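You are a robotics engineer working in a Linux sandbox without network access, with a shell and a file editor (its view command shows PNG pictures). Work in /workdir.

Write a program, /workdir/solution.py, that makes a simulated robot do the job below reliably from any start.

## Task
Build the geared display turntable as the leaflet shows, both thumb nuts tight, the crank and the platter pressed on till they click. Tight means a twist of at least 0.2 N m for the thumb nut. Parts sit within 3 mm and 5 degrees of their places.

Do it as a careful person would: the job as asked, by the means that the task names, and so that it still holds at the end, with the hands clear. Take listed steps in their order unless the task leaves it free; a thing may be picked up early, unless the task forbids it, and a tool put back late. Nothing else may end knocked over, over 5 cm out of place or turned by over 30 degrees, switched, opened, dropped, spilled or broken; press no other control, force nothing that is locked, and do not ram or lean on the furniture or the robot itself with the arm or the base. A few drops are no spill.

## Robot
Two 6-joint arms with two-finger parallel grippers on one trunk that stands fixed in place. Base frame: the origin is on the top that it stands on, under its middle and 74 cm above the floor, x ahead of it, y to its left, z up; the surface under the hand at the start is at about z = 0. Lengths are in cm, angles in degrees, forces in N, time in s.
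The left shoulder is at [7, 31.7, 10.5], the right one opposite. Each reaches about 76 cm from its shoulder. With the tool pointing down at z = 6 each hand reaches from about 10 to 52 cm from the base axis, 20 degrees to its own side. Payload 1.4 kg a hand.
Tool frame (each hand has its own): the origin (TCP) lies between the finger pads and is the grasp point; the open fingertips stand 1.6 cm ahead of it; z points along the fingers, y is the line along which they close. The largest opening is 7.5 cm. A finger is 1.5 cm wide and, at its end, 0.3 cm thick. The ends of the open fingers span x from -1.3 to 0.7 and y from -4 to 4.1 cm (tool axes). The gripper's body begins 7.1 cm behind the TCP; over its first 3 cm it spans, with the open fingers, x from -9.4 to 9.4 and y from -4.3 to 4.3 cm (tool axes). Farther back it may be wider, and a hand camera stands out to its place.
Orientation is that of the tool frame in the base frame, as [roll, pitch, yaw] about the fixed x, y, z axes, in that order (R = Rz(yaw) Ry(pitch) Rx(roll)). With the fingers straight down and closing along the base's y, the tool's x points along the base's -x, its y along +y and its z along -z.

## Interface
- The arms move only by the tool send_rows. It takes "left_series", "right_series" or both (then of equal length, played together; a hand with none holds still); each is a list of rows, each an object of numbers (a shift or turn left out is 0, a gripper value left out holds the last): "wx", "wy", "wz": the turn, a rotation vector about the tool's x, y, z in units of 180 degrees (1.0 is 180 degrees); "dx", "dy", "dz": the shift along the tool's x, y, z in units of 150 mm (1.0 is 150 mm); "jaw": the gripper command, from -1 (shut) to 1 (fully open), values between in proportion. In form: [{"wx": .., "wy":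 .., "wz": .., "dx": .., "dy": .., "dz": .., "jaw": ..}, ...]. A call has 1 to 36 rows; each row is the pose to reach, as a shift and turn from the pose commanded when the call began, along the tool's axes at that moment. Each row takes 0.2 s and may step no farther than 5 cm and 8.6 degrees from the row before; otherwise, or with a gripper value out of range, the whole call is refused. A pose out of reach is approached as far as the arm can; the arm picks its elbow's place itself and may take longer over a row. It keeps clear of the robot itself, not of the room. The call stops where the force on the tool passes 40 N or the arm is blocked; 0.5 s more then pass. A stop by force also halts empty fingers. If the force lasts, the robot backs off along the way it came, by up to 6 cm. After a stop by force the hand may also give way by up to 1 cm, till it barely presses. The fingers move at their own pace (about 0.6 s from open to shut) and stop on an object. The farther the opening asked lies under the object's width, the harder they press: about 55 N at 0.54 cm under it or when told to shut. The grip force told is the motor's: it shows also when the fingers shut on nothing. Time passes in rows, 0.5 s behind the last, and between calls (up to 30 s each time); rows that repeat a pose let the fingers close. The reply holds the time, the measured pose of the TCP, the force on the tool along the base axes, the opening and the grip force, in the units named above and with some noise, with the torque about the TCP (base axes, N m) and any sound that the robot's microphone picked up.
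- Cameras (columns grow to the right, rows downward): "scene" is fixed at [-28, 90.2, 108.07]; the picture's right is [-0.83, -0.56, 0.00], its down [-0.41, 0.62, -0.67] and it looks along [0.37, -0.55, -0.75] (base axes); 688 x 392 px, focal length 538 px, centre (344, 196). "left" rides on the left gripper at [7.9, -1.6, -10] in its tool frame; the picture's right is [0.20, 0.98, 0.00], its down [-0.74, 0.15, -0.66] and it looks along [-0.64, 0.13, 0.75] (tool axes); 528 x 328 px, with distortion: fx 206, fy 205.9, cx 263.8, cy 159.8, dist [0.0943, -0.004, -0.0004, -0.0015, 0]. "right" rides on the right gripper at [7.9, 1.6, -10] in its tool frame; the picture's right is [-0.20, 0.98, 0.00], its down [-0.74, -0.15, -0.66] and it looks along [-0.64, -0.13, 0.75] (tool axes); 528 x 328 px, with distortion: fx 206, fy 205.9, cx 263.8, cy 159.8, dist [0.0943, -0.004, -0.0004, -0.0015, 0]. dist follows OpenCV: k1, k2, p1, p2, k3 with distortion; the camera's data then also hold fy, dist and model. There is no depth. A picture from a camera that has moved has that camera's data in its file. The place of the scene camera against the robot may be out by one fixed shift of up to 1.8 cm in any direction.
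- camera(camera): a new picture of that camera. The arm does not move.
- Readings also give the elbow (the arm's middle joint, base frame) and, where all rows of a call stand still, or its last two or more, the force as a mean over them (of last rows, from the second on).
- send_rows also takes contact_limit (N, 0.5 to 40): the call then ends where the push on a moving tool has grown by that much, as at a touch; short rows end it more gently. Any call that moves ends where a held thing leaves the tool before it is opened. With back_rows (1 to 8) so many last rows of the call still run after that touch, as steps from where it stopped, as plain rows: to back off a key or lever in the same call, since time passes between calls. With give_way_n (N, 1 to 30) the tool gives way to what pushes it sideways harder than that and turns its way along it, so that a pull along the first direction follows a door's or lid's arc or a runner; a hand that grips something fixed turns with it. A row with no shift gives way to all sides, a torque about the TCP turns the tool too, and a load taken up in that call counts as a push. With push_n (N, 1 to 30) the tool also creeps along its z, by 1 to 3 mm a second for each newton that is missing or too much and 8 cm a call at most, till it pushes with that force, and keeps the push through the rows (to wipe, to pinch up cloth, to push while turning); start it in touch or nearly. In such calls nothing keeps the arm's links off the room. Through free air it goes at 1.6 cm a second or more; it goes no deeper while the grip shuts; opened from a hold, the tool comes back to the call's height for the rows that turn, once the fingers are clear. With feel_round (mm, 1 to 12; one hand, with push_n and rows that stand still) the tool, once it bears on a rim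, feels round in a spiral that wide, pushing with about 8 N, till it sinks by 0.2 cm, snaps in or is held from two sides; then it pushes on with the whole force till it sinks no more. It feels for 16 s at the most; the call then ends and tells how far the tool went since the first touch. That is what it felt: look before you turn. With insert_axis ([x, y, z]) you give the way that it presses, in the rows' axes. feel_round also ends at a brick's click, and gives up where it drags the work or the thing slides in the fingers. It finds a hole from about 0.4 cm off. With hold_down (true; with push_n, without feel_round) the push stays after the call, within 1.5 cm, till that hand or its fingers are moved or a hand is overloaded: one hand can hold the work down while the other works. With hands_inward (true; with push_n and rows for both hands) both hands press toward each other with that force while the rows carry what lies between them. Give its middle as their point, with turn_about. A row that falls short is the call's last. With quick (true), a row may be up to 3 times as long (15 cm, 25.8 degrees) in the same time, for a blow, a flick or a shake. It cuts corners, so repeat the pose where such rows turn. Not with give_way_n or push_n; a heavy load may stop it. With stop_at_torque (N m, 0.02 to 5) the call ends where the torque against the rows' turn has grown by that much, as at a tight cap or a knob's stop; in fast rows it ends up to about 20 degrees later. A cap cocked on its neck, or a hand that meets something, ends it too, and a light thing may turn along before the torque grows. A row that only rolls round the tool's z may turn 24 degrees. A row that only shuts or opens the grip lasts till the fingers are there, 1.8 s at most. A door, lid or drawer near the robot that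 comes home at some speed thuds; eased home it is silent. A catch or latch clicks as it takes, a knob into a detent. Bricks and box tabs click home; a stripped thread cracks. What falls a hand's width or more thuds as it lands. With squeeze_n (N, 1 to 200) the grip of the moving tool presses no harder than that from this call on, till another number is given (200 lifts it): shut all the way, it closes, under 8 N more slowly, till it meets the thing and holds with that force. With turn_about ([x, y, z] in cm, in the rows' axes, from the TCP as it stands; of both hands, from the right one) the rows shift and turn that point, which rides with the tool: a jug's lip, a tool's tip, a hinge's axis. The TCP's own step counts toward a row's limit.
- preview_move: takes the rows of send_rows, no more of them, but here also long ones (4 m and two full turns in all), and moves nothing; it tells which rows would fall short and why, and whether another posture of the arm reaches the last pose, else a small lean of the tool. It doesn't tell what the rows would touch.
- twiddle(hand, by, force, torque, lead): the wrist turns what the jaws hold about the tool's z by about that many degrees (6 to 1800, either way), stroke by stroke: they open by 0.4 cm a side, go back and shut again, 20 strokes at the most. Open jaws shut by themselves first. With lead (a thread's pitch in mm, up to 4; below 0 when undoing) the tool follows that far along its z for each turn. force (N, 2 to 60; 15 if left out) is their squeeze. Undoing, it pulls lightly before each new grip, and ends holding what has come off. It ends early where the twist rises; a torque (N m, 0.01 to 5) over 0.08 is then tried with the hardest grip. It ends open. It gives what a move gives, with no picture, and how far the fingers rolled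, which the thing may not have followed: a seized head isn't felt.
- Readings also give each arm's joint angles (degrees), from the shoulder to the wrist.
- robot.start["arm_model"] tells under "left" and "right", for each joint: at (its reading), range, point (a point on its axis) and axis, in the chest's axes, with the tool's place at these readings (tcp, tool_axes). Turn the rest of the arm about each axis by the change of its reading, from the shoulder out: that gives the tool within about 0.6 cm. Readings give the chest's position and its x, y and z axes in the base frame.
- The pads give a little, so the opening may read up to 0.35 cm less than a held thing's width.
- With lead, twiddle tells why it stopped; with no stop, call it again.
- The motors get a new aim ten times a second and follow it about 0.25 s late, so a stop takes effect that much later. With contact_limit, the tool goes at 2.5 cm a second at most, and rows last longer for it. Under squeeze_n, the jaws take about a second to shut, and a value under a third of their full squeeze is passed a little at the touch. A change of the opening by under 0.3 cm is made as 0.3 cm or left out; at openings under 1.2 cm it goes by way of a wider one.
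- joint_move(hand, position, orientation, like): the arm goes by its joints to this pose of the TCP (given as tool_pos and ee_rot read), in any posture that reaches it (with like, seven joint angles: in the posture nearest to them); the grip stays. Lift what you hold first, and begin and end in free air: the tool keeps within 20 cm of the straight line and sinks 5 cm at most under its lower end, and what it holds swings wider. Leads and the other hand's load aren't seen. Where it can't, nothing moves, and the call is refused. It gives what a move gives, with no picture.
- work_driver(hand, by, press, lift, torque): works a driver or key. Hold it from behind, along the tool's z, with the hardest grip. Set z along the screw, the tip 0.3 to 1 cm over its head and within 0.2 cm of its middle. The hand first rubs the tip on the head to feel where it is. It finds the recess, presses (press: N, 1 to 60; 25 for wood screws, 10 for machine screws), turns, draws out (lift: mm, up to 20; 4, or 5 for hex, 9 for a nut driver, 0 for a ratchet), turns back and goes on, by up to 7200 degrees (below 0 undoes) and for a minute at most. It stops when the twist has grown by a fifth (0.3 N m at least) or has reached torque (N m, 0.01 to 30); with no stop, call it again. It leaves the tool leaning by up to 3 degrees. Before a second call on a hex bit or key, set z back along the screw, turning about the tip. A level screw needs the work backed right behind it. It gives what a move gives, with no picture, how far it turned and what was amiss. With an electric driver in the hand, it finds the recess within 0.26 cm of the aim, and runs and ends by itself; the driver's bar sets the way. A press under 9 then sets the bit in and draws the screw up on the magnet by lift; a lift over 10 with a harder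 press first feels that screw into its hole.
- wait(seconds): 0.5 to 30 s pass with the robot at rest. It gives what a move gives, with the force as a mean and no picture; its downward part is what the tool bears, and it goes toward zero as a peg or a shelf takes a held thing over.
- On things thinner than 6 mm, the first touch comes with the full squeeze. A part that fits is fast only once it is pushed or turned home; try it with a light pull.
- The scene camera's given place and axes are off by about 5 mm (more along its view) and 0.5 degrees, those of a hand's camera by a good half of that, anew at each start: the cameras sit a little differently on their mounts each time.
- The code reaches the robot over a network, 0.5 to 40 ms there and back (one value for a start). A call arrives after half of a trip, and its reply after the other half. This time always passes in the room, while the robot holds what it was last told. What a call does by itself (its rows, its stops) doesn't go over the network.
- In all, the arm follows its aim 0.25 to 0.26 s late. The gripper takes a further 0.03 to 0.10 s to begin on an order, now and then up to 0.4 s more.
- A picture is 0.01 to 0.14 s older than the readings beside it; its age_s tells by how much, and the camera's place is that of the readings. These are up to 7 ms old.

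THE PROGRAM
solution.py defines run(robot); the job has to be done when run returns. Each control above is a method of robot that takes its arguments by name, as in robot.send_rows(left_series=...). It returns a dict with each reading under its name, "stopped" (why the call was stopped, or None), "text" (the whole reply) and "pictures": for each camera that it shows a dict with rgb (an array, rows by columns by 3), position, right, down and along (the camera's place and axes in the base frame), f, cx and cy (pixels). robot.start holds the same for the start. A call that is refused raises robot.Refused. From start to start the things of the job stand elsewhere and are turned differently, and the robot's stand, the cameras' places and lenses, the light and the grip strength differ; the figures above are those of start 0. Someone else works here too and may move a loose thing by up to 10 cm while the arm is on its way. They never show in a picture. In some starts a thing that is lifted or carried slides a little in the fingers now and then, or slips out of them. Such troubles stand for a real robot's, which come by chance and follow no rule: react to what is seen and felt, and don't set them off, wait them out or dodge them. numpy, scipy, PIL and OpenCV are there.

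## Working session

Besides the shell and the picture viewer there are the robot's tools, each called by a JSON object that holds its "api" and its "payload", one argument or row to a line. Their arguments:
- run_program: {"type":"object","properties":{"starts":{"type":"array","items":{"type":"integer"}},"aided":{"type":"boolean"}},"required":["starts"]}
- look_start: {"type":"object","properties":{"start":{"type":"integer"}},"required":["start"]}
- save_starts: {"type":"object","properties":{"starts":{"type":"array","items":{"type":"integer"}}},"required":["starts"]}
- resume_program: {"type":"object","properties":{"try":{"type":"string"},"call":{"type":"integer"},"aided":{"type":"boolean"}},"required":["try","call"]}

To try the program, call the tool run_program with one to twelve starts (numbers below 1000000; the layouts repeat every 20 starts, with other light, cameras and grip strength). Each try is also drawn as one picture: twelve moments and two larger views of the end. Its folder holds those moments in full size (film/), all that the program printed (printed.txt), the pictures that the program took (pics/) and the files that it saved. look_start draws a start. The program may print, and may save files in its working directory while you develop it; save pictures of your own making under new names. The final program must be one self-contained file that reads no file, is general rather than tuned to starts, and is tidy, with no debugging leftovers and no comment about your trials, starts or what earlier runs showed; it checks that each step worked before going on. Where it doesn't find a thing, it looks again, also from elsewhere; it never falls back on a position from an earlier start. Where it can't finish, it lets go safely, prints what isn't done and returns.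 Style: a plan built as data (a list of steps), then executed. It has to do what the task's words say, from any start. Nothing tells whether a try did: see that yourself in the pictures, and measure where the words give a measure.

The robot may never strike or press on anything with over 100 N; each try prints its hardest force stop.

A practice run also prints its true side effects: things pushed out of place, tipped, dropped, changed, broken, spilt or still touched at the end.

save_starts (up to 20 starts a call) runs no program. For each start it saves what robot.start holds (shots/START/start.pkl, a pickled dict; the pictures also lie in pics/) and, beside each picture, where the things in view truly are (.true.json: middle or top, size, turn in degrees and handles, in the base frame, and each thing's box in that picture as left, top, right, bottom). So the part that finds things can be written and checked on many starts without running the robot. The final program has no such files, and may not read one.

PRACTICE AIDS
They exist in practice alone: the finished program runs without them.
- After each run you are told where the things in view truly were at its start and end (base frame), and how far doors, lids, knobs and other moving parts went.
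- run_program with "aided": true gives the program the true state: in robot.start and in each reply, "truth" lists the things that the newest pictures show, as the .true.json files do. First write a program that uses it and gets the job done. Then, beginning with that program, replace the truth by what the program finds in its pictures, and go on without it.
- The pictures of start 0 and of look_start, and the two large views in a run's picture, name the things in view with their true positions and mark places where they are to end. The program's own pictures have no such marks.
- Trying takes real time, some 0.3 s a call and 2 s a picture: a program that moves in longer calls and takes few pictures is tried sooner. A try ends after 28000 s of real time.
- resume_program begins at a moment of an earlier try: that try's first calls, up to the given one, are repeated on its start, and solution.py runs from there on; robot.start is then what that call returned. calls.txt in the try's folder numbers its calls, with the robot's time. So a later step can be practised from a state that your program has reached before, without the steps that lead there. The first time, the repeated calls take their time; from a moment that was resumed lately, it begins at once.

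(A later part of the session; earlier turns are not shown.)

{"api": "run_program", "payload": {
  "starts": [181,182,183,184,186,187,188,189,191,193],
  "aided": true
}}

```text
start 181: the program ran to its end; ended at 6593 s after 3913 calls; force stops 0; side effects: none; picture: runs/042_start181/film.png
truly, at the start (base frame, cm): turntable base middle [25.2, -2.4, 2.8], turned 18.0 degrees; small gear middle [33.7, 30.5, 2.4], turned -93.0 degrees; double gear middle [33.4, 23.8, 1.4], turned -93.0 degrees; tall gear middle [31.6, 13.8, 3.0], turned -34.0 degrees; spacer middle [28.1, 27.4, 1.8], turned -93.0 degrees; spacer middle [24.1, 27.6, 1.8], turned -56.0 degrees; bridge middle [21.6, -28.8, 1.7], turned -88.0 degrees; thumb nut middle [35.5, -26.1, 1.2], turned 97.0 degrees; thumb nut middle [27.2, -25.3, 1.2], turned -88.0 degrees; hand crank middle [33.9, -21.3, 1.9], turned -88.0 degrees; platter middle [30.8, -36.2, 2.3], turned -33.0 degrees; platter tray middle [28.7, -28.5, 0.7], turned -88.0 degrees; gear tray middle [29.4, 23.5, 1.0], turned -93.0 degrees; turntable leaflet middle [52.8, -3.6, 13.3], turned -93.0 degrees
truly, at the end (base frame, cm): turntable base middle [25.1, -2.4, 2.8], turned 17.0 degrees; axle middle [24.6, -2.6, 3.1], turned -130.0 degrees; small gear middle [20.8, -3.8, 4.1], turned -152.0 degrees; double gear middle [24.6, -2.6, 3.1], turned -141.0 degrees; tall gear middle [28.4, -1.4, 4.7], turned -91.0 degrees; spacer middle [16.7, -5.1, 2.9], turned -149.0 degrees; spacer middle [33.5, 0.2, 2.9], turned -170.0 degrees; bridge middle [25.1, -2.5, 4.4], turned 17.0 degrees; thumb nut middle [35.5, -26.1, 1.2], turned 97.0 degrees; thumb nut middle [16.7, -5.1, 5.3], turned -17.0 degrees; hand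 crank middle [33.9, -21.3, 1.9], turned -88.0 degrees; platter middle [30.8, -36.2, 2.3], turned -33.0 degrees; platter tray middle [28.7, -28.5, 0.7], turned -88.0 degrees; gear tray middle [29.4, 23.6, 1.0], turned -93.0 degrees
first spacer: forced drop 4.0 at [27.66, 27.58, 14.47]
first thumb nut: forced drop 99.0 at [23.54, -12.17, 16.8]
first thumb nut: the first thumb nut does not get tight
first thumb nut: the first thumb nut does not get tight
first thumb nut: the first thumb nut does not get tight
first thumb nut: the first thumb nut does not get tight
first thumb nut: the first thumb nut does not get tight
GAVE UP 9
END 3913 8829 665

start 182: the program ran to its end; ended at 2260 s after 1309 calls; force stops 0; side effects: none; picture: runs/042_start182/film.png
truly, at the start (base frame, cm): turntable base middle [23.9, 7.4, 2.8], turned 161.0 degrees; axle middle [22.3, 30.5, 3.0], turned -90.0 degrees; axle middle [22.3, 26.5, 3.0], turned -90.0 degrees; axle middle [22.3, 22.5, 3.0], turned -90.0 degrees; small gear middle [32.5, 36.7, 2.4], turned -90.0 degrees; double gear middle [32.5, 30.0, 1.4], turned -90.0 degrees; tall gear middle [32.5, 22.5, 3.0], turned -90.0 degrees; spacer middle [24.9, 30.3, 1.8], turned -112.0 degrees; spacer middle [26.9, 20.2, 1.8], turned -73.0 degrees; bridge middle [22.3, -22.5, 1.7], turned -90.0 degrees; thumb nut middle [28.1, -14.0, 1.2], turned -90.0 degrees; thumb nut middle [27.1, -23.1, 1.2], turned 85.0 degrees; hand crank middle [35.0, -15.5, 1.9], turned -90.0 degrees; platter middle [36.0, -24.5, 2.3], turned 111.0 degrees; gear tray middle [28.5, 29.5, 1.0], turned -90.0 degrees; platter tray middle [29.5, -22.5, 0.7], turned -90.0 degrees
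truly, at the end (base frame, cm): turntable base middle [23.8, 7.4, 2.8], turned 161.0 degrees; double gear middle [24.3, 7.2, 3.1], turned -141.0 degrees; bridge middle [23.9, 7.4, 4.3], turned 161.0 degrees; thumb nut middle [15.5, 10.3, 5.3], turned -10.0 degrees; thumb nut middle [32.2, 4.5, 5.3], turned -24.0 degrees; hand crank middle [28.1, 5.9, 6.6], turned -58.0 degrees; platter middle [20.6, 8.5, 8.2], turned 154.0 degrees; gear tray middle [28.5, 29.5, 1.0], turned -90.0 degrees; platter tray middle [29.5, -22.5, 0.7], turned -90.0 degrees
blue gear: forced drop 3.2 at [33.66, 21.85, 15.01]
bridge: forced drop 1.4 at [22.07, -20.87, 10.32]
first thumb nut: forced drop 2.4 at [26.97, -23.99, 11.32]
second thumb nut: forced drop 5.1 at [27.88, -15.07, 13.57]
platter: forced drop 2.0 at [35.18, -25.61, 12.64]
END 1309 2759 417

start 183: the program ran to its end; ended at 2262 s after 1289 calls; force stops 0; side effects: none; picture: runs/042_start183/film.png
truly, at the start (base frame, cm): turntable base middle [21.7, 5.9, 2.8], turned -90.0 degrees; small gear middle [30.6, 36.4, 2.4], turned -76.0 degrees; double gear middle [32.5, 30.0, 1.4], turned -90.0 degrees; tall gear middle [31.8, 20.6, 3.1], turned -112.0 degrees; spacer middle [26.5, 36.9, 1.8], turned 71.0 degrees; spacer middle [26.9, 31.7, 1.8], turned -158.0 degrees; bridge middle [22.3, -22.5, 1.7], turned -90.0 degrees; thumb nut middle [28.1, -14.0, 1.2], turned -90.0 degrees; thumb nut middle [26.3, -18.1, 1.2], turned -90.0 degrees; hand crank middle [35.0, -15.5, 1.9], turned -90.0 degrees; platter middle [35.4, -31.5, 2.3], turned 52.0 degrees; gear tray middle [28.5, 29.5, 1.0], turned -90.0 degrees; platter tray middle [29.5, -22.5, 0.7], turned -90.0 degrees; turntable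 leaflet middle [55.3, 7.9, 13.3], turned -93.0 degrees
truly, at the end (base frame, cm): turntable base middle [21.7, 5.9, 2.8], turned -90.0 degrees; axle middle [21.7, 6.4, 3.1], turned -137.0 degrees; small gear middle [21.8, 10.4, 4.1], turned -146.0 degrees; double gear middle [21.7, 6.4, 3.1], turned -130.0 degrees; bridge middle [21.7, 6.0, 4.3], turned -90.0 degrees; thumb nut middle [21.7, -2.9, 5.3], turned -107.0 degrees; thumb nut middle [21.7, 14.7, 5.3], turned -60.0 degrees; hand crank middle [21.8, 10.4, 6.6], turned -49.0 degrees; platter middle [21.7, 2.5, 8.2], turned 44.0 degrees; gear tray middle [28.5, 29.6, 1.0], turned -90.0 degrees; platter tray middle [29.5, -22.5, 0.7], turned -90.0 degrees
yellow gear: forced drop 0.6 at [33.1, 31.01, 10.33]
first spacer: forced drop 99.0 at [25.16, 19.82, 16.5]
second spacer: forced drop 5.2 at [26.39, 37.81, 15.49]
second thumb nut: forced drop 5.9 at [29.38, -13.27, 15.36]
platter: the right hand cannot reach there
END 1289 2811 425

start 184: the program ran to its end; ended at 2462 s after 1411 calls; force stops 0; side effects: none; picture: runs/042_start184/film.png
truly, at the start (base frame, cm): turntable base middle [27.7, -11.4, 2.8], turned -174.0 degrees; axle middle [21.5, 20.6, 3.0], turned -94.0 degrees; axle middle [21.2, 16.6, 3.0], turned -94.0 degrees; axle middle [20.9, 12.6, 3.0], turned -94.0 degrees; double gear middle [31.6, 19.4, 1.4], turned -94.0 degrees; tall gear middle [31.1, 11.9, 3.0], turned -94.0 degrees; bridge middle [20.6, -31.4, 1.7], turned -89.0 degrees; thumb nut middle [28.1, -23.0, 1.2], turned 121.0 degrees; thumb nut middle [30.0, -30.3, 1.2], turned -107.0 degrees; hand crank middle [33.3, -24.2, 1.9], turned -89.0 degrees; platter middle [34.5, -39.5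, 2.3], turned -25.0 degrees; platter tray middle [27.8, -31.3, 0.7], turned -89.0 degrees; gear tray middle [27.6, 19.2, 1.0], turned -94.0 degrees; turntable leaflet middle [57.4, -8.8, 13.3], turned -79.0 degrees
truly, at the end (base frame, cm): turntable base middle [27.7, -11.4, 2.8], turned -174.0 degrees; small gear middle [32.2, -10.9, 4.1], turned -149.0 degrees; double gear middle [28.2, -11.3, 3.1], turned -145.0 degrees; tall gear middle [24.2, -11.8, 4.7], turned -120.0 degrees; spacer middle [36.5, -10.5, 2.8], turned -36.0 degrees; spacer middle [19.0, -12.4, 2.8], turned 27.0 degrees; bridge middle [27.8, -11.4, 4.3], turned -174.0 degrees; thumb nut middle [36.5, -10.5, 5.3], turned 140.0 degrees; thumb nut middle [19.0, -12.3, 5.3], turned -94.0 degrees; hand crank middle [27.1, -2.0, 0.8], turned 104.0 degrees; platter middle [34.5, -39.5, 2.3], turned -25.0 degrees; platter tray middle [27.8, -31.3, 0.7], turned -90.0 degrees; gear tray middle [27.7, 19.2, 1.0], turned -94.0 degrees
yellow gear: forced drop 1.2 at [31.61, 19.67, 11.53]
second spacer: forced drop 1.5 at [27.29, 26.06, 12.06]
second thumb nut: forced drop 0.5 at [30.7, -30.29, 10.16]
crank: forced drop 5.7 at [33.98, -24.11, 14.64]
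crank: the crank does not go on
crank: the crank does not go on
crank: no grip serves for the crank
crank: the crank is not where it was
crank: no grip serves for the crank
GAVE UP 11
END 1411 3170 580

start 186: the program ran to its end; ended at 2182 s after 1238 calls; force stops 0; side effects: none; picture: runs/042_start186/film.png
truly, at the start (base frame, cm): turntable base middle [23.7, 13.2, 2.8], turned -9.0 degrees; small gear middle [22.0, 46.0, 2.4], turned 155.0 degrees; double gear middle [33.2, 40.9, 1.4], turned -85.0 degrees; tall gear middle [33.9, 33.5, 3.0], turned -85.0 degrees; spacer middle [27.2, 42.7, 1.8], turned 34.0 degrees; spacer middle [28.1, 37.0, 1.8], turned -85.0 degrees; bridge middle [22.2, -15.0, 1.7], turned -96.0 degrees; thumb nut middle [28.8, -7.2, 1.2], turned -96.0 degrees; thumb nut middle [28.3, -12.4, 1.2], turned -96.0 degrees; hand crank middle [35.7, -12.9, 1.9], turned 20.0 degrees; platter middle [33.0, -21.4, 2.3], turned -96.0 degrees; gear tray middle [29.2, 40.1, 1.0], turned -85.0 degrees; platter tray middle [29.3, -15.8, 0.7], turned -96.0 degrees; turntable leaflet middle [57.3, 10.7, 13.3], turned -87.0 degrees
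truly, at the end (base frame, cm): turntable base middle [23.7, 13.2, 2.8], turned -9.0 degrees; thumb nut middle [32.3, 11.8, 5.3], turned -51.0 degrees; platter middle [27.1, 12.6, 8.2], turned -65.0 degrees; gear tray middle [29.2, 40.1, 1.0], turned -84.0 degrees; platter tray middle [29.3, -15.8, 0.7], turned -96.0 degrees
blue gear: forced drop 1.5 at [34.0, 33.84, 12.91]
first spacer: forced drop 0.3 at [26.77, 42.64, 10.36]
bridge: the left hand cannot reach there
crank: the left hand cannot reach there
platter: forced drop 4.4 at [32.41, -21.55, 14.81]
END 1238 2553 359

start 187: the program ran to its end; ended at 2360 s after 1349 calls; force stops 0; side effects: none; picture: runs/042_start187/film.png
truly, at the start (base frame, cm): turntable base middle [25.0, 1.6, 2.8], turned 40.0 degrees; axle middle [21.1, 26.8, 3.0], turned -92.0 degrees; axle middle [21.0, 22.8, 3.0], turned -92.0 degrees; small gear middle [31.6, 36.6, 2.4], turned -92.0 degrees; double gear middle [31.4, 29.9, 1.4], turned -92.0 degrees; tall gear middle [31.2, 22.4, 3.0], turned -92.0 degrees; spacer middle [25.2, 36.9, 1.8], turned -56.0 degrees; spacer middle [25.9, 26.6, 1.8], turned -92.0 degrees; bridge middle [22.3, -22.5, 1.7], turned -90.0 degrees; thumb nut middle [28.1, -14.0, 1.2], turned -90.0 degrees; hand crank middle [35.0, -15.5, 1.9], turned -90.0 degrees; platter middle [31.7, -29.7, 2.3], turned -68.0 degrees; gear tray middle [27.4, 29.6, 1.0], turned -92.0 degrees; platter tray middle [29.5, -22.5, 0.7], turned -90.0 degrees; turntable leaflet middle [56.0, 3.8, 13.3], turned -98.0 degrees
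truly, at the end (base frame, cm): turntable base middle [24.9, 1.7, 2.8], turned 40.0 degrees; double gear middle [24.6, 1.3, 3.1], turned -62.0 degrees; tall gear middle [27.7, 3.8, 4.7], turned -127.0 degrees; spacer middle [18.2, -4.0, 2.8], turned -156.0 degrees; bridge middle [25.0, 1.7, 4.3], turned 39.0 degrees; thumb nut middle [18.2, -3.9, 5.3], turned -111.0 degrees; thumb nut middle [31.7, 7.3, 5.3], turned 16.0 degrees; hand crank middle [21.5, -1.2, 6.6], turned -84.0 degrees; platter middle [27.7, 3.8, 8.2], turned -22.0 degrees; gear tray middle [27.5, 29.6, 1.0], turned -91.0 degrees; platter tray middle [29.5, -22.5, 0.7], turned -90.0 degrees
yellow gear: forced drop 0.9 at [32.5, 29.34, 11.21]
second spacer: forced drop 3.5 at [25.74, 36.38, 13.78]
first thumb nut: forced drop 99.0 at [17.24, -4.12, 16.43]
second thumb nut: forced drop 4.4 at [27.79, -20.4, 13.82]
platter: forced drop 1.5 at [29.23, -30.56, 12.49]
END 1349 2953 457

start 188: the program ran to its end; ended at 2118 s after 1218 calls; force stops 0; side effects: none; picture: runs/042_start188/film.png
truly, at the start (base frame, cm): turntable base middle [27.5, 4.0, 2.8], turned 172.0 degrees; small gear middle [34.0, 37.4, 2.4], turned -90.0 degrees; double gear middle [33.9, 30.7, 1.4], turned -90.0 degrees; tall gear middle [33.9, 23.2, 3.0], turned -90.0 degrees; spacer middle [28.9, 35.8, 1.8], turned 82.0 degrees; spacer middle [26.4, 29.0, 1.8], turned 30.0 degrees; bridge middle [19.6, -24.5, 1.7], turned -95.0 degrees; thumb nut middle [28.7, -15.9, 1.2], turned 170.0 degrees; thumb nut middle [28.3, -23.4, 1.2], turned -35.0 degrees; hand crank middle [34.2, -15.5, 1.9], turned -139.0 degrees; platter middle [30.4, -30.7, 2.3], turned -95.0 degrees; gear tray middle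 [29.9, 30.2, 1.0], turned -90.0 degrees; platter tray middle [26.7, -25.1, 0.7], turned -95.0 degrees; turntable leaflet middle [56.8, -1.4, 13.3], turned -83.0 degrees
truly, at the end (base frame, cm): turntable base middle [27.4, 4.0, 2.8], turned 172.0 degrees; bridge middle [27.5, 4.0, 4.3], turned 171.0 degrees; thumb nut middle [18.7, 5.3, 5.3], turned 109.0 degrees; thumb nut middle [36.1, 2.7, 5.3], turned -19.0 degrees; hand crank middle [31.9, 3.3, 6.6], turned 172.0 degrees; platter middle [24.0, 4.5, 8.2], turned -15.0 degrees; gear tray middle [29.9, 30.3, 1.0], turned -90.0 degrees; platter tray middle [26.8, -25.1, 0.7], turned -95.0 degrees
red gear: forced drop 0.5 at [33.6, 38.54, 11.46]
first spacer: the left hand cannot reach there
second spacer: forced drop 2.4 at [28.31, 36.63, 12.16]
first thumb nut: forced drop 4.0 at [29.14, -22.74, 14.11]
platter: forced drop 0.4 at [31.81, -29.92, 11.7]
END 1218 2594 381

start 189: the program ran to its end; ended at 924 s after 488 calls; force stops 0; side effects: none; picture: runs/042_start189/film.png
truly, at the start (base frame, cm): turntable base middle [15.5, 4.4, 2.8], turned 74.0 degrees; axle middle [17.3, 30.5, 3.0], turned -90.0 degrees; axle middle [17.3, 26.5, 3.0], turned -90.0 degrees; axle middle [17.3, 22.5, 3.0], turned -90.0 degrees; small gear middle [27.5, 36.7, 2.4], turned -90.0 degrees; double gear middle [27.5, 30.0, 1.4], turned -90.0 degrees; tall gear middle [27.5, 22.5, 3.0], turned -90.0 degrees; spacer middle [22.7, 36.7, 1.8], turned -176.0 degrees; spacer middle [21.9, 30.1, 1.8], turned -150.0 degrees; bridge middle [17.3, -22.5, 1.7], turned -90.0 degrees; thumb nut middle [23.1, -14.0, 1.2], turned -90.0 degrees; thumb nut middle [23.1, -19.2, 1.2], turned -90.0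 degrees; hand crank middle [31.4, -19.5, 1.9], turned -104.0 degrees; platter middle [25.3, -31.5, 2.3], turned 19.0 degrees; gear tray middle [23.5, 29.5, 1.0], turned -90.0 degrees; platter tray middle [24.5, -22.5, 0.7], turned -90.0 degrees
truly, at the end (base frame, cm): turntable base middle [15.5, 4.4, 2.8], turned 74.0 degrees; axle middle [14.3, 0.1, 3.1], turned 124.0 degrees; axle middle [16.4, 7.8, 3.1], turned -168.0 degrees; small gear middle [27.4, -0.6, 1.1], turned 52.0 degrees; double gear middle [15.3, 3.9, 3.1], turned -162.0 degrees; tall gear middle [27.5, 22.6, 3.0], turned -90.0 degrees; spacer middle [22.7, 36.8, 1.8], turned -176.0 degrees; spacer middle [21.9, 30.2, 1.8], turned -150.0 degrees; bridge middle [17.3, -22.5, 1.7], turned -90.0 degrees; thumb nut middle [23.1, -14.0, 1.2], turned -90.0 degrees; thumb nut middle [23.1, -19.2, 1.2], turned -90.0 degrees; hand crank middle [31.4, -19.5, 1.9], turned -104.0 degrees; platter middle [25.3, -31.5, 2.3], turned 19.0 degrees; gear tray middle [23.5, 29.6, 1.0], turned -90.0 degrees; platter tray middle [24.5, -22.5, 0.7], turned -90.0 degrees; turntable leaflet middle [51.3, 10.3, 13.3], turned -101.0 degrees
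red gear: forced drop 4.6 at [28.44, 36.59, 16.03]
red gear: the red gear is not where it was
red gear: no grip serves for the red gear
red gear: no grip serves for the red gear
red gear: the red gear is not where it was
red gear: the red gear is not where it was
GAVE UP 4
END 488 1035 210

start 191: the program ran to its end; ended at 2303 s after 1317 calls; force stops 0; side effects: none; picture: runs/042_start191/film.png
truly, at the start (base frame, cm): turntable base middle [28.7, 0.3, 2.8], turned 175.0 degrees; axle middle [21.9, 29.5, 3.0], turned -84.0 degrees; axle middle [22.3, 25.5, 3.0], turned -84.0 degrees; small gear middle [31.4, 36.7, 2.4], turned -84.0 degrees; double gear middle [32.1, 30.0, 1.4], turned -84.0 degrees; tall gear middle [28.6, 21.0, 3.0], turned -60.0 degrees; spacer middle [20.6, 34.3, 1.8], turned -177.0 degrees; spacer middle [25.8, 30.9, 1.8], turned -135.0 degrees; bridge middle [22.3, -22.5, 1.7], turned -90.0 degrees; thumb nut middle [28.1, -14.0, 1.2], turned -90.0 degrees; thumb nut middle [33.3, -12.3, 1.2], turned 2.0 degrees; hand crank middle [33.4, -17.4, 1.9], turned -12.0 degrees; platter middle [32.7, -29.4, 2.3], turned 163.0 degrees; gear tray middle [28.2, 29.1, 1.0], turned -84.0 degrees; platter tray middle [29.5, -22.5, 0.7], turned -90.0 degrees; turntable leaflet middle [55.9, 5.4, 13.3], turned -96.0 degrees
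truly, at the end (base frame, cm): turntable base middle [28.6, 0.3, 2.8], turned 175.0 degrees; small gear middle [33.1, -0.1, 4.1], turned -170.0 degrees; double gear middle [29.1, 0.3, 3.1], turned -124.0 degrees; tall gear middle [25.2, 0.7, 4.7], turned -94.0 degrees; spacer middle [37.4, -0.4, 2.8], turned -5.0 degrees; bridge middle [28.7, 0.4, 4.3], turned 175.0 degrees; thumb nut middle [37.4, -0.5, 5.3], turned -90.0 degrees; hand crank middle [33.1, -0.1, 6.6], turned 130.0 degrees; platter middle [25.2, 0.7, 8.2], turned -141.0 degrees; gear tray middle [28.2, 29.2, 1.0], turned -84.0 degrees; platter tray middle [29.5, -22.5, 0.7], turned -90.0 degrees
red gear: forced drop 3.6 at [29.99, 37.82, 14.76]
blue gear: forced drop 99.0 at [29.0, 10.86, 17.08]
first thumb nut: forced drop 1.6 at [28.96, -13.21, 9.62]
second thumb nut: forced drop 0.8 at [33.9, -11.43, 9.76]
crank: forced drop 1.5 at [34.52, -16.38, 10.73]
END 1317 2819 421

start 193: the program ran to its end; ended at 2406 s after 1379 calls; force stops 0; side effects: none; picture: runs/042_start193/film.png
truly, at the start (base frame, cm): turntable base middle [28.2, 1.7, 2.8], turned 160.0 degrees; axle middle [22.2, 30.9, 3.0], turned -84.0 degrees; axle middle [23.0, 23.0, 3.0], turned -84.0 degrees; small gear middle [22.6, 36.6, 2.4], turned -122.0 degrees; double gear middle [32.4, 31.5, 1.4], turned -84.0 degrees; tall gear middle [33.2, 24.0, 3.0], turned -84.0 degrees; spacer middle [19.3, 37.4, 1.8], turned 163.0 degrees; spacer middle [27.4, 27.5, 1.8], turned -84.0 degrees; bridge middle [22.0, -20.5, 1.7], turned -99.0 degrees; thumb nut middle [29.9, -14.0, 1.2], turned 96.0 degrees; thumb nut middle [31.1, -20.0, 1.2], turned 131.0 degrees; hand crank middle [35.7, -15.6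, 1.9], turned -99.0 degrees; platter middle [32.0, -28.9, 2.3], turned -104.0 degrees; gear tray middle [28.5, 30.6, 1.0], turned -84.0 degrees; platter tray middle [29.2, -21.6, 0.7], turned -99.0 degrees; turntable leaflet middle [53.5, 17.1, 13.3], turned -85.0 degrees
truly, at the end (base frame, cm): turntable base middle [28.2, 1.7, 2.8], turned 160.0 degrees; small gear middle [32.5, 0.1, 4.1], turned 112.0 degrees; double gear middle [28.7, 1.6, 3.1], turned -163.0 degrees; tall gear middle [25.0, 2.9, 4.7], turned -136.0 degrees; spacer middle [20.0, 4.7, 2.8], turned -15.0 degrees; bridge middle [28.3, 1.7, 4.3], turned 160.0 degrees; thumb nut middle [36.5, -1.3, 5.3], turned 3.0 degrees; thumb nut middle [20.0, 4.7, 5.3], turned 139.0 degrees; hand crank middle [32.5, 0.1, 6.6], turned -150.0 degrees; platter middle [25.0, 2.9, 8.2], turned 59.0 degrees; gear tray middle [28.5, 30.7, 1.0], turned -84.0 degrees; platter tray middle [29.2, -21.6, 0.7], turned -99.0 degrees; turntable leaflet middle [53.5, 17.1, 13.3], turned -85.0 degrees
yellow gear: forced drop 1.8 at [33.06, 31.58, 11.68]
blue gear: forced drop 1.1 at [33.22, 24.15, 12.64]
first spacer: forced drop 5.4 at [28.13, 27.47, 16.02]
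first thumb nut: the right hand was stopped: stopped in row 13 (right hand): the held thing left the tool; the commanded pose is now the measured one
second thumb nut: forced drop 3.5 at [30.67, -20.42, 13.0]
crank: forced drop 3.4 at [35.36, -16.2, 12.3]
END 1379 2944 460
```

```bash
cd /workdir; awk '/STEP 9/,/STEP 10 /' runs/042_start181/log.txt | grep -v "leeway\|tighten" | cut -c1-150 | head -40; echo; awk '/STEP 11/,/STEP 12 /' runs/042_start184/log.txt | grep -v "leeway" | cut -c1-150 | awk 'NR<22 || !/held/' ; echo;  awk '/STEP 4/,/STEP 5 /' runs/042_start189/log.txt | grep -v "leeway" | cut -c1-150
```

```text
STEP 9 first thumb nut 668 1188 200
  grip 2 ('right', [0.0, 0.0, 0.45], 0, 12.65, 66.85)
   stands 672 True [26.99, -25.31, 0.47] 1.18 err [-0.19, -0.01, -0.03]
   stands 675 True [27.01, -25.32, 0.47] 1.98 err [-0.17, -0.02, -0.03]
   stands 677 True [27.0, -25.27, 0.49] 2.44 err [-0.17, 0.04, -0.01]
  pick 669 680 2.45
   study 690 702 [23.55, -12.15, 14.83] [True, True, True]
  search 690 702 [25.64, -13.16, -0.02] 0.65 err [-0.15, -0.25, -0.02, -70.0, 0.65, 180.0]
  grip 2 ('right', [0.0, 0.0, 0.45], 0, 40.61, 66.85)
   stands 705 True [25.46, -12.97, -0.06] 2.0 err [-0.32, -0.06, -0.06]
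   stands 708 True [25.42, -12.99, -0.12] 3.49 err [-0.34, -0.07, -0.12]
   stands 710 True [25.43, -12.97, -0.14] 4.19 err [-0.33, -0.04, -0.14]
  pick 703 715 2.48
  post 719 True [27.88, 13.9, 8.62]
   held 721 2 0.73 [-8.76, -0.05, 7.27] 0.76 err [0.2, -0.0, -0.22] tilt 177.0 [0.07, 0.0, 2.25] *
   held 724 2 0.74 [-8.72, 0.07, 6.48] 1.83 err [0.09, 0.03, -0.22] tilt 175.0 [0.06, -0.0, 2.26] 
   held 732 2 0.68 [-8.8, 0.13, 5.89] 1.02 err [0.2, 0.03, -0.31] tilt 176.0 [0.05, -0.0, 2.26] 
   held 735 2 0.69 [-8.81, 0.09, 5.88] 0.97 err [0.1, 0.02, -0.32] tilt 176.0 [0.05, -0.0, 2.26] 
   held 738 2 0.67 [-8.74, 0.01, 5.87] 0.97 err [0.2, 0.03, -0.33] tilt 176.0 [0.05, -0.0, 2.26] 
   held 744 2 0.64 [-8.83, -0.1, 5.26] 0.55 err [0.15, 0.04, -0.33] tilt 177.0 [0.05, -0.0, 2.26] 
  enter 722 744 [-8.83, -0.1, 5.26] 0.55 err [0.15, 0.04, -0.33] tilt 177.0
   held 747 2 0.63 [-8.84, -0.11, 5.27] 0.7 err [0.15, 0.03, -0.33] tilt 177.0 [0.05, -0.0, 2.26] 
  start_thread 744 747 [-8.84, -0.11, 5.27] 0.7 err [0.15, 0.03, -0.33] tilt 177.0
  let_go 747 752 [-8.99, -0.12, 4.48] 0.78 err [0.34, 0.12, -0.72] tilt 140.0
  strokes right 10 [156.85, -23.15]
  screw 752 1073 TROUBLE the first thumb nut does not get tight
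  strokes right 10 [156.87, -23.13]
  screw 1081 1760 TROUBLE the first thumb nut does not get tight
  strokes right 10 [156.88, -23.12]
  screw 1768 2434 TROUBLE the first thumb nut does not get tight
  strokes right 10 [156.88, -23.12]
  screw 2442 3124 TROUBLE the first thumb nut does not get tight
  strokes right 10 [156.88, -23.12]
  screw 3132 3905 TROUBLE the first thumb nut does not get tight

STEP 11 crank 1094 2492 369
  grip 2 ('right', [0.0, 0.0, 0.3], 0, -3.22, 35.74)
   stands 1097 True [33.52, -24.31, 0.38] 3.47 err [0.3, -0.13, -0.15]
   stands 1100 True [33.53, -24.29, 0.36] 3.03 err [0.3, -0.09, -0.16]
   stands 1102 True [33.57, -24.27, 0.4] 2.53 err [0.32, -0.04, -0.12]
  pick 1095 1108 3.48
   study 1119 1131 [33.8, -24.14, 12.73] [True, True, True]
  search 1119 1131 [37.24, -22.27, 2.35] 91.92 err [-0.75, -0.66, 0.01, 170.79, 91.92, 90.0]
  grip 2 ('right', [0.0, 0.0, 0.3], -38, -329.71, 125.74)
   stands 1134 True [37.52, -22.1, 2.33] 91.81 err [-0.45, -0.52, -0.01]
   stands 1137 True [37.52, -22.1, 2.29] 91.16 err [-0.45, -0.52, -0.04]
   stands 1139 True [37.54, -22.09, 2.33] 91.36 err [-0.44, -0.5, -0.0]
  pick 1132 1146 3.48
  post 1150 True [37.83, 15.44, 9.3]
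   held 1152 2 0.61 [-4.24, -0.35, 8.33] 1.16 err [-0.09, -0.06, 1.6] tilt 177.0 [-0.49, -0.01, 1.64] *
   held 1155 2 0.60 [-4.62, -0.13, 7.0] 1.92 err [-0.06, 0.03, 1.57] tilt 178.0 [-0.47, -0.01, 1.63] 
   held 1164 2 0.60 [-4.61, 0.06, 6.44] 0.19 err [-0.09, -0.0, 1.62] tilt 176.0 [-0.48, -0.01, 1.64] 
   held 1169 2 0.59 [-4.57, 0.03, 6.45] 0.23 err [-0.05, -0.04, 1.62] tilt 177.0 [-0.48, -0.01, 1.63] 
   held 1172 2 0.61 [-4.56, -0.02, 6.45] 0.25 err [-0.04, -0.09, 1.63] tilt 177.0 [-0.49, -0.01, 1.64] 
   held 1177 2 0.63 [-4.59, 0.08, 6.1] 0.87 err [-0.08, -0.01, 1.57] tilt 175.0 [-0.48, -0.01, 1.64] 
   held 1180 2 0.60 [-4.66, 0.03, 6.6] 1.37 err [-0.04, -0.09, 1.67] tilt 175.0 [-0.48, -0.01, 1.63] 
  enter 1153 1243 TROUBLE the crank does not go on
  post 1253 True [37.55, 15.41, 9.27]
  enter 1256 1352 TROUBLE the crank does not go on
  set_down 1358 1364 [27.21, -1.09, 1.67]
   study 1364 1370 [27.21, -1.09, 1.67] [True, True, True]
  search 1364 1370 [27.22, -1.21, 2.06] 144.42 err [0.11, -0.01, 0.14, 8.01, 144.42, 147.0]
  grip 2 None
  grip 1 None
   study 1379 1385 [27.22, -1.21, 2.06] [True, True, True]
  search 1379 1385 [27.32, -1.04, 1.53] 100.23 err [0.19, -0.39, 0.49, 111.54, 100.23, 147.0]
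  grip 2 None
  grip 1 ('right', [0.0, 0.0, 0.3], -75, 73.86, 73.86)
   stands 1389 False [27.32, -1.04, 1.53] 100.23 err [0.19, -0.39, 0.49]
  pick 1387 1389 TROUBLE the crank is not where it was
   study 1396 1402 [27.32, -1.04, 1.53] [True, True, True]
  search 1396 1402 [27.26, -1.22, 2.07] 144.73 err [0.13, -0.01, 0.15, 8.7, 144.73, 147.0]
  grip 2 None
  grip 1 None

STEP 4 red gear 296 594 109
  grip 2 ('left', [0.0, 0.0, 2.0], 0, 16.3, -74.5)
   stands 300 True [28.21, 36.58, 0.57] 1.0 err [0.7, -0.15, 0.05]
   stands 303 True [28.12, 36.56, 0.49] 1.79 err [0.61, -0.2, -0.03]
   stands 305 True [28.13, 36.49, 0.68] 1.65 err [0.65, -0.26, 0.16]
  pick 297 314 1.03
   study 325 337 [28.41, 36.57, 12.58] [True, True, True]
  search 325 337 [29.66, 37.59, 1.55] 89.73 err [0.43, -0.24, -0.24, -13.3, 89.73, 101.0]
  grip 2 None
  grip 1 ('left', [0.0, 0.0, 2.0], 90, 5.36, 5.36)
   stands 341 False [29.63, 37.58, 1.55] 89.73 err [0.4, -0.24, -0.24]
  pick 339 341 TROUBLE the red gear is not where it was
   study 348 354 [29.63, 37.58, 1.55] [True, True, True]
  search 348 354 [29.77, 37.31, 2.0] 101.81 err [0.46, -0.28, -0.19, -7.21, 101.81, 101.0]
  grip 2 None
  grip 1 ('left', [0.0, 0.0, 2.0], 90, -2.25, -2.25)
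   stands 358 True [29.85, 37.16, 2.02] 102.28 err [0.54, -0.44, -0.18]
   stands 361 True [29.82, 37.07, 1.98] 102.73 err [0.52, -0.54, -0.23]
   stands 363 False [29.82, 37.06, 1.98] 102.73 err [0.52, -0.56, -0.23]
  pick 356 369 1.08
  set_down 369 380 [24.89, 0.08, 1.7]
   study 380 386 [24.89, 0.08, 1.7] [True, True, True]
  search 380 386 [25.48, 0.7, 1.76] 110.26 err [-0.21, -0.35, 0.01, -7.5, 110.26, 108.0]
  grip 2 None
   study 394 400 [25.48, 0.7, 1.76] [True, True, True]
  search 394 400 [25.46, 0.7, 1.8] 110.21 err [-0.23, -0.34, 0.05, -10.18, 110.21, 108.0]
  grip 2 None
  grip 1 ('right', [0.0, 0.0, 2.0], 90, -14.56, -14.56)
   stands 405 True [25.01, 0.47, 1.77] 110.11 err [-0.68, -0.56, 0.02]
   stands 408 True [25.02, 0.52, 1.75] 110.0 err [-0.66, -0.5, 0.0]
   stands 410 True [25.06, 0.53, 1.73] 109.94 err [-0.62, -0.48, -0.02]
  pick 402 420 1.04
  set_down 420 431 [28.42, -2.29, 1.88]
   study 431 437 [28.42, -2.29, 1.88] [True, True, True]
  search 431 437 [28.46, -2.38, 1.58] 108.3 err [-0.11, -0.43, -0.11, -9.45, 108.3, 108.0]
  grip 2 None
   study 445 451 [15.45, 4.41, 0.0] [True, True, True]
   study 451 458 [28.46, -2.38, 1.58] [True, True, True]
  search 451 458 [28.36, -2.38, 1.58] 109.03 err [-0.21, -0.44, -0.13, -10.49, 109.03, 108.0]
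  grip 2 None
  grip 1 ('left', [0.0, 0.0, 2.0], -75, -34.15, -34.15)
   stands 463 False [28.36, -2.38, 1.58] 109.03 err [-0.2, -0.43, -0.13]
  pick 460 463 TROUBLE the red gear is not where it was
   study 470 476 [28.36, -2.38, 1.58] [True, True, True]
  search 470 476 [28.37, -2.36, 1.52] 108.64 err [-0.19, -0.41, -0.18, -10.5, 108.64, 108.0]
  grip 2 None
  grip 1 ('left', [0.0, 0.0, 2.0], -75, -34.39, -34.39)
   stands 481 False [28.37, -2.36, 1.52] 108.64 err [-0.2, -0.41, -0.18]
  pick 478 481 TROUBLE the red gear is not where it was
```

```bash
cd /workdir; ls; wc -l src/*.py; cat src/j_plan.py
```

```text
__pycache__
build.py
core.py
dev.py
e1.py
e2.py
e3.py
e4.py
e5.py
e6.py
ed.py
exp1.py
exp2.py
exp3.py
exp4.py
exp5.py
exp6.py
guard.pkl
ml.py
old
pics
rp.py
runs
rv.py
shots
solution.py
src
start0
stub_plain.py
t14.py
t16.py
t20.py
t21.py
t22.py
t23.py
t24.py
t25.py
t27.py
t28.py
t29.py
t30.py
t31.py
t32.py
t33.py
t34.py
t35.py
t36.py
t37.py
t38.py
t39.py
t40.py
t41.py
t42.py
t43.py
t44.py
t45.py
t46.py
t47.py
t48.py
t49.py
t50.py
t51.py
t52.py
t53.py
t54.py
t55.py
t56.py
t57.py
t58.py
t59.py
t60.py
t61.py
tl.py
v
   100 src/a_geom.py
   202 src/b_solids.py
   298 src/c_view.py
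   244 src/d_arm.py
   142 src/e_kit.py
   224 src/f_belief.py
   142 src/g_motion.py
   358 src/h_seeing.py
    99 src/h_tracing.py
   351 src/i_handling.py
   306 src/j_plan.py
  2466 total


# ---------------------------------------------------------------- the job

# An entry tells where along a part and how high a hole meets its pin, how deep it must sink, and the pin if that is loose.
Entry = namedtuple('Entry', 'x height depth pin')
Step = namedtuple('Step', 'name kind x seat entries seating')

TIGHT = 0.38        # N m as read, which leaves room for the wrist's friction above the 0.2 that is asked
ATTEMPTS = 6
SETBACKS = (Trouble, np.linalg.LinAlgError)
THREAD_TURNS = 6    # from the start of the thread to the nut's seat

PLAN = [
    Step('red axle', AXLE, RED_X, PLATE_TOP, [Entry(0, BUSH_TOP, 0.35, None)], 'lower'),
    Step('yellow axle', AXLE, YELLOW_X, PLATE_TOP, [Entry(0, BUSH_TOP, 0.35, None)], 'lower'),
    Step('blue axle', AXLE, BLUE_X, PLATE_TOP, [Entry(0, BUSH_TOP, 0.35, None)], 'lower'),
    Step('yellow gear', DOUBLE_GEAR, YELLOW_X, BUSH_TOP, [Entry(0, AXLE_TOP, 0.35, 'yellow axle')], 'lower'),
    Step('red gear', SMALL_GEAR, RED_X, BUSH_TOP, [Entry(0, AXLE_TOP, 0.35, 'red axle')], 'lower'),
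    Step('blue gear', TALL_GEAR, BLUE_X, BUSH_TOP, [Entry(0, AXLE_TOP, 0.35, 'blue axle')], 'lower'),
    Step('first spacer', SPACER, -STUD_X, FOOT_TOP, [Entry(0, STUD_TOP, 0.35, None)], 'lower'),
    Step('second spacer', SPACER, STUD_X, FOOT_TOP, [Entry(0, STUD_TOP, 0.35, None)], 'lower'),
    Step('bridge', BRIDGE, 0, BRIDGE_SEAT, [Entry(BLUE_X, BLUE_TOP, 0.35, 'blue gear'), Entry(RED_X, RED_TOP, 0.15, 'red gear')], 'rock'),
    Step('first thumb nut', NUT, -STUD_X, NUT_SEAT, [Entry(0, STUD_TOP, 0.15, None)], 'start_thread'),
    Step('second thumb nut', NUT, STUD_X, NUT_SEAT, [Entry(0, STUD_TOP, 0.15, None)], 'start_thread'),
    Step('crank', CRANK, RED_X, 5.2, [Entry(0, RED_TOP, 0.3, 'red gear')], 'press'),
    Step('platter', PLATTER, BLUE_X, 6.4, [Entry(0, BLUE_TOP, 0.3, 'blue gear')], 'press'),
]


def seat_of(step):
    return pose((step.x, 0, step.seat))


def proud(step, part):
    """How far the part, or the bridge's higher end, stands above its seat."""
    return max(apply(part.T, (x * (part.kind is BRIDGE), 0, 0))[2] for x in (-STUD_X, STUD_X)) - step.seat


class Job(Handling):
    """Carries out the steps of the plan."""

    def __init__(self, robot, plan):
        super().__init__(robot)
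        self.parts = [Part(step.name, step.kind) for step in plan]

    def part(self, name):
        return next(part for part in self.parts if part.name == name)

    def spot(self, step, entry):
        """Where on the base the part's origin is as a hole meets its pin."""
        spot = np.array([step.x, 0, entry.height])
        if entry.pin:
            pin = self.part(entry.pin)
            leaning = apply(pin.local, UP * pin.kind.height)[:2] - (step.x + entry.x, 0)
            spot[:2] += 0.7 * np.clip(leaning, -0.25, 0.25)
        return spot

    def fetch(self, step, part):
        """Picks the part up; where no grip serves for its seat too, it is first moved to a handier place."""
        grip = self.plan_grip(part, self.base.T @ seat_of(step))
        if not grip:
            grip = self.plan_grip(part)
            if grip:
                self.pick(part, grip)
                self.set_down(part)
                self.search(part, seat_of(step))
                grip = self.plan_grip(part, self.base.T @ seat_of(step))
        if not grip:
            raise Trouble('no grip serves for the %s' % part.name)
        self.pick(part, grip)

    def approach(self, step, part):
        """Brings the part over its place, with the free hand's camera on it."""
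        hand, grip, first = part.carrier, part.grip, step.entries[0]

        def low():
            return grasp_pose(grip.point, self.base.T @ seat_of(step), grip.placing, grip.pitch)

        self.go(hand, hand.tool(self.above(hand, low(), insist=True)))
        self.locate(hand, self.base)
        self.go(hand, shifted(low(), UP * min(RISE, first.height + 2 - step.seat)))
        busy = [hand.q, self.line(hand, low())[-1], self.above(hand, low(), hand.q, insist=True)]
        for _ in range(3):
            self.withdraw()
            self.post(self.other(hand), part, apply(self.base.T, (step.x + first.x, 0, first.height)), busy)
            if len(self.watch(part, sure=False)) == 2:
                break
        self.hover(part, self.spot(step, first), (first.x, 0, 0), 0.9, 0.08)

    def enter(self, step, part, entry):
        """Gets one of the part's holes onto its pin; after a miss it tries nearer and farther, where the cameras are least sure."""
        hand, hole = part.carrier, (entry.x, 0, 0)
        sight = unit((part.T - hand.T @ hand.mount)[:3, 3] * (1, 1, 0)) @ self.base.T[:3, :3]
        for offset in (0, 0.15, -0.15, 0):
            for across in (0.03, 0.04, 0.05, 0.07):
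                views = self.watch(part)
                if entry.pin and across == 0.03:
                    self.refit_fitted(self.part(entry.pin), views)
                if self.hover(part, self.spot(step, entry) + sight * offset, hole, 0.3, across):
                    break
            hand.bear_down(apply(part.local, hole), apply(part.T, hole)[2] - entry.height + entry.depth + 0.25, 5)
            self.watch(part)
            if apply(part.T, hole)[2] < entry.height - entry.depth:
                return
            self.rise(hand, entry.height + 0.5 - min(entry.height, apply(part.T, hole)[2]), learn=False)
        raise Trouble('the %s does not go on' % part.name)

    def lower(self, step, part):
        """Lets the part down onto its seat; a gear that lands on its neighbour's teeth is turned a little."""
        hand, seat = part.carrier, np.array([step.x, 0, step.seat])
        for twist in (0, 5, -10, 15, -20):
            if twist and part.kind.wheels:
                self.move(hand, [hand.joints_for(spun(hand.T, part.T[:3, 3], twist), hand.q)], learn=False)
                hand.bear_down(TIPS, part.T[2, 3] - step.seat, 4)
            else:
                self.sink(part, seat + UP * 0.05, 5 + abs(twist) / 4)
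            self.watch(part)
            if proud(step, part) < 0.45:
                return
        raise Trouble('the %s does not go down' % part.name)

    def rock(self, step, part):
        """Works the bridge, which the shafts now guide, down over the studs."""
        hand = part.carrier
        for strength in (1.5, 1.5, 2, 2, 2.5, 2.5, 3, 3):
            hand.bear_down(TIPS, proud(step, part) + 0.2, 4)
            self.watch(part)
            if proud(step, part) < 0.3:
                return
            hand.wiggle(TIPS, 3.5, strength)
        raise Trouble('the %s does not go down' % part.name)

    def start_thread(self, step, part):
        part.carrier.bear_down(TIPS, 0.3, 3)
        self.watch(part)

    def press(self, step, part):
        """Presses the part down its shaft until it clicks."""
        hand, clicks = part.carrier, self.link.clicks
        self.withdraw()
        for force in (30, 36):
            hand.bear_down(part.local[:3, 3], 4.0, force, lambda: self.link.clicks > clicks)
            hand.send([(hand.aim + hand.slack()) / 2] + [hand.slack()] * 2)
            if self.link.clicks > clicks:
                part.amends = shifted(np.eye(4), UP * (step.seat - (hand.T @ part.local)[2, 3]))
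                return
        raise Trouble('the %s did not click' % part.name)

    def let_go(self, step, part):
        """Leaves the part on the base and looks at how it and the gears stand."""
        hand, T = part.carrier, part.T
        self.open_up(hand, part)
        part.put(T, self.base)
        self.rise(hand, 3)
        views = self.stereo([self.other(hand), hand])
        fit = self.fit_part(part, views, part.T, spread_of((0.1, 0.1, 0.3), (2, 2, 0.5)))
        part.put(fit.T)
        part.fitted = step.seating == 'press' or fit.share > 0.38 and self.seated(step, part)
        if not part.fitted:
            raise Trouble('the %s is not seen on its seat' % part.name)
        for other in self.parts:
            if other.fitted and other.kind.wheels and other is not part:
                self.refit_fitted(other, views)

    def screw(self, step, part):
        """Runs a nut down stroke by stroke, in a grip that slips before it strains the thread, and tightens it."""
        part.put(self.base.T @ seat_of(step))
        hand, pitch, headings = self.plan_strokes(part, part.grip.hand)

        def stroke(count):
            path = [None]
            for heading in headings[:count]:
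                path.append(hand.joints_for(grasp_pose(NUT.grasp, part.T, heading, pitch), path[-1]))
                if path[-1] is None:
                    raise Trouble('the %s is out of reach' % part.name)
            return path[1:]

        self.park(self.other(hand))
        self.go(hand, shifted(hand.tool(stroke(1)[0]), UP * 2), opening=opening_for(NUT))
        self.locate(hand, self.base)
        self.move(hand, self.line(hand, hand.tool(stroke(1)[0]), 0.5))
        snug, most = part.turns > 0, part.turns + THREAD_TURNS + 3
        while part.turns < most:
            snug = snug or part.turns > THREAD_TURNS - 0.6
            self.look(hand, self.base)
            path = stroke(11 if snug else len(headings))
            hand.settle(path[0], PAD, 0.12, 0.15)
            if snug and self.tighten(hand):
                break
            hand.send([hand.aim] * 6, opening=0, squeeze_n=22)
            if not hand.holds(NUT):
                part.lose()
                raise Trouble('the %s is not on its stud' % part.name)
            part.turns += (headings[0] - headings[len(path) - 1]) / 360
            self.move(hand, path[1:], learn=False, extra=np.array([hand.push_aim(-2 * UP, PAD, q=q) for q in path[1:]]))
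            snug = hand['ft_torque'][2] > 0.13
            hand.send([hand.slack()] * 3, opening=opening_for(NUT))
            self.move(hand, path[::-1])
        else:
            raise Trouble('the %s does not get tight' % part.name)
        self.rise(hand, 3)
        if part.turns < THREAD_TURNS - 2.5:
            raise Trouble('the %s is stuck above its seat' % part.name)

    def tighten(self, hand):
        """Twists the nut between the fingers with a bounded torque; tells whether it held against that."""
        hand.send([hand.aim] * 4, opening=0, squeeze_n=200)
        start, twists = hand.q, [0, 0]
        while len(twists) < 16 and min(twists[-2:]) < TIGHT and (len(twists) < 5 or max(twists) > TIGHT / 2):
            goal = hand.joints_for(spun(hand.T, apply(hand.T, PAD), -1.0), hand.q)
            self.move(hand, [goal], learn=False, rest=3, extra=hand.push_aim((0, 0, 0), PAD, (0, 0, -TIGHT - 0.05)))
            twists.append(hand['ft_torque'][2])
        hand.send([hand.slack()] * 3)
        hand.send([hand.aim] * 3, opening=opening_for(NUT))
        if min(twists[-2:]) < TIGHT:
            self.move(hand, [start])
        return min(twists[-2:]) >= TIGHT

    def mount(self, step, part):
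        self.approach(step, part)
        for entry in step.entries:
            self.enter(step, part, entry)
        getattr(self, step.seating)(step, part)
        self.let_go(step, part)

    def seated(self, step, part):
        """Whether the part stands on its pin as far down as it goes by itself."""
        T, allowed = inverse(self.base.T) @ part.T, {NUT: 1.2, AXLE: 1.0, BRIDGE: 0.38}.get(part.kind, 0.6)
        return norm(T[:2, 3] - (step.x, 0)) < 0.6 and proud(step, part) < allowed and lean(T) < 12

    def back_off(self, part):
        """After trouble: takes the hands off the work; a part that is neither fitted nor held counts as lost."""
        with contextlib.suppress(*SETBACKS):
            self.withdraw()
        for hand in self.hands.values():
            with contextlib.suppress(*SETBACKS):
                hand.send([hand.slack()] * 2)
                if hand is part.carrier and not hand.holds(part.kind):
                    part.lose()
                if hand is not part.carrier:
                    hand.send([hand.aim] * 2, opening=max(hand.width, opening_for(part.kind)))
                self.move(hand, self.lift_off(hand))
        if not part.fitted and isinstance(part.carrier, Fixture):
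            part.lose()

    def take_stock(self, step, part, attempt):
        """Finds again what has gone out of sight; a grip that has failed repeatedly is given up."""
        held = isinstance(part.carrier, Hand)
        for hand in self.hands.values():
            if attempt > 1 and hand is not part.carrier:
                self.park(hand)
        if not self.base.in_sight:
            self.study(self.other(part.carrier) if held else self.hands[part.kind.side], self.base.T[:3, 3])
        if held and attempt == 3 and part.kind is not AXLE:
            self.set_down(part)
        if part.carrier is None:
            self.search(part, seat_of(step))
            part.fitted = step.seating != 'press' and self.seated(step, part)

    def carry_out(self, step):
        """Does one step and tells whether it worked; after trouble it puts things right and tries again."""
        part = self.part(step.name)
        for attempt in range(ATTEMPTS):
            try:
                self.take_stock(step, part, attempt)
                if not part.fitted:
                    if not isinstance(part.carrier, Hand):
                        self.fetch(step, part)
                    self.mount(step, part)
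                if part.kind is NUT:
                    self.screw(step, part)
                return True
            except SETBACKS as trouble:
                print('%s: %s' % (step.name, trouble))
                self.back_off(part)
        return False

    def get_bearings(self):
        """Surveys the table, if need be again from other viewpoints; tells whether that worked."""
        for nearer in (0, 4, -4):
            try:
                self.survey(nearer)
                return True
            except SETBACKS as trouble:
                print('survey: %s' % trouble)
        return False

    def stand_down(self):
        """Sets down what is still held and takes the hands clear."""
        for part in self.parts:
            if isinstance(part.carrier, Hand):
                with contextlib.suppress(*SETBACKS):
                    self.set_down(part)
        for hand in self.hands.values():
            with contextlib.suppress(*SETBACKS):
                self.park(hand)


def run(robot):
    job, to_do = Job(robot, PLAN), list(PLAN)
    if job.get_bearings():
        while to_do and job.carry_out(to_do[0]):
            to_do.pop(0)
    job.stand_down()
    print('Not done: %s.' % ', '.join(step.name for step in to_do) if to_do else 'The turntable is built.')
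```

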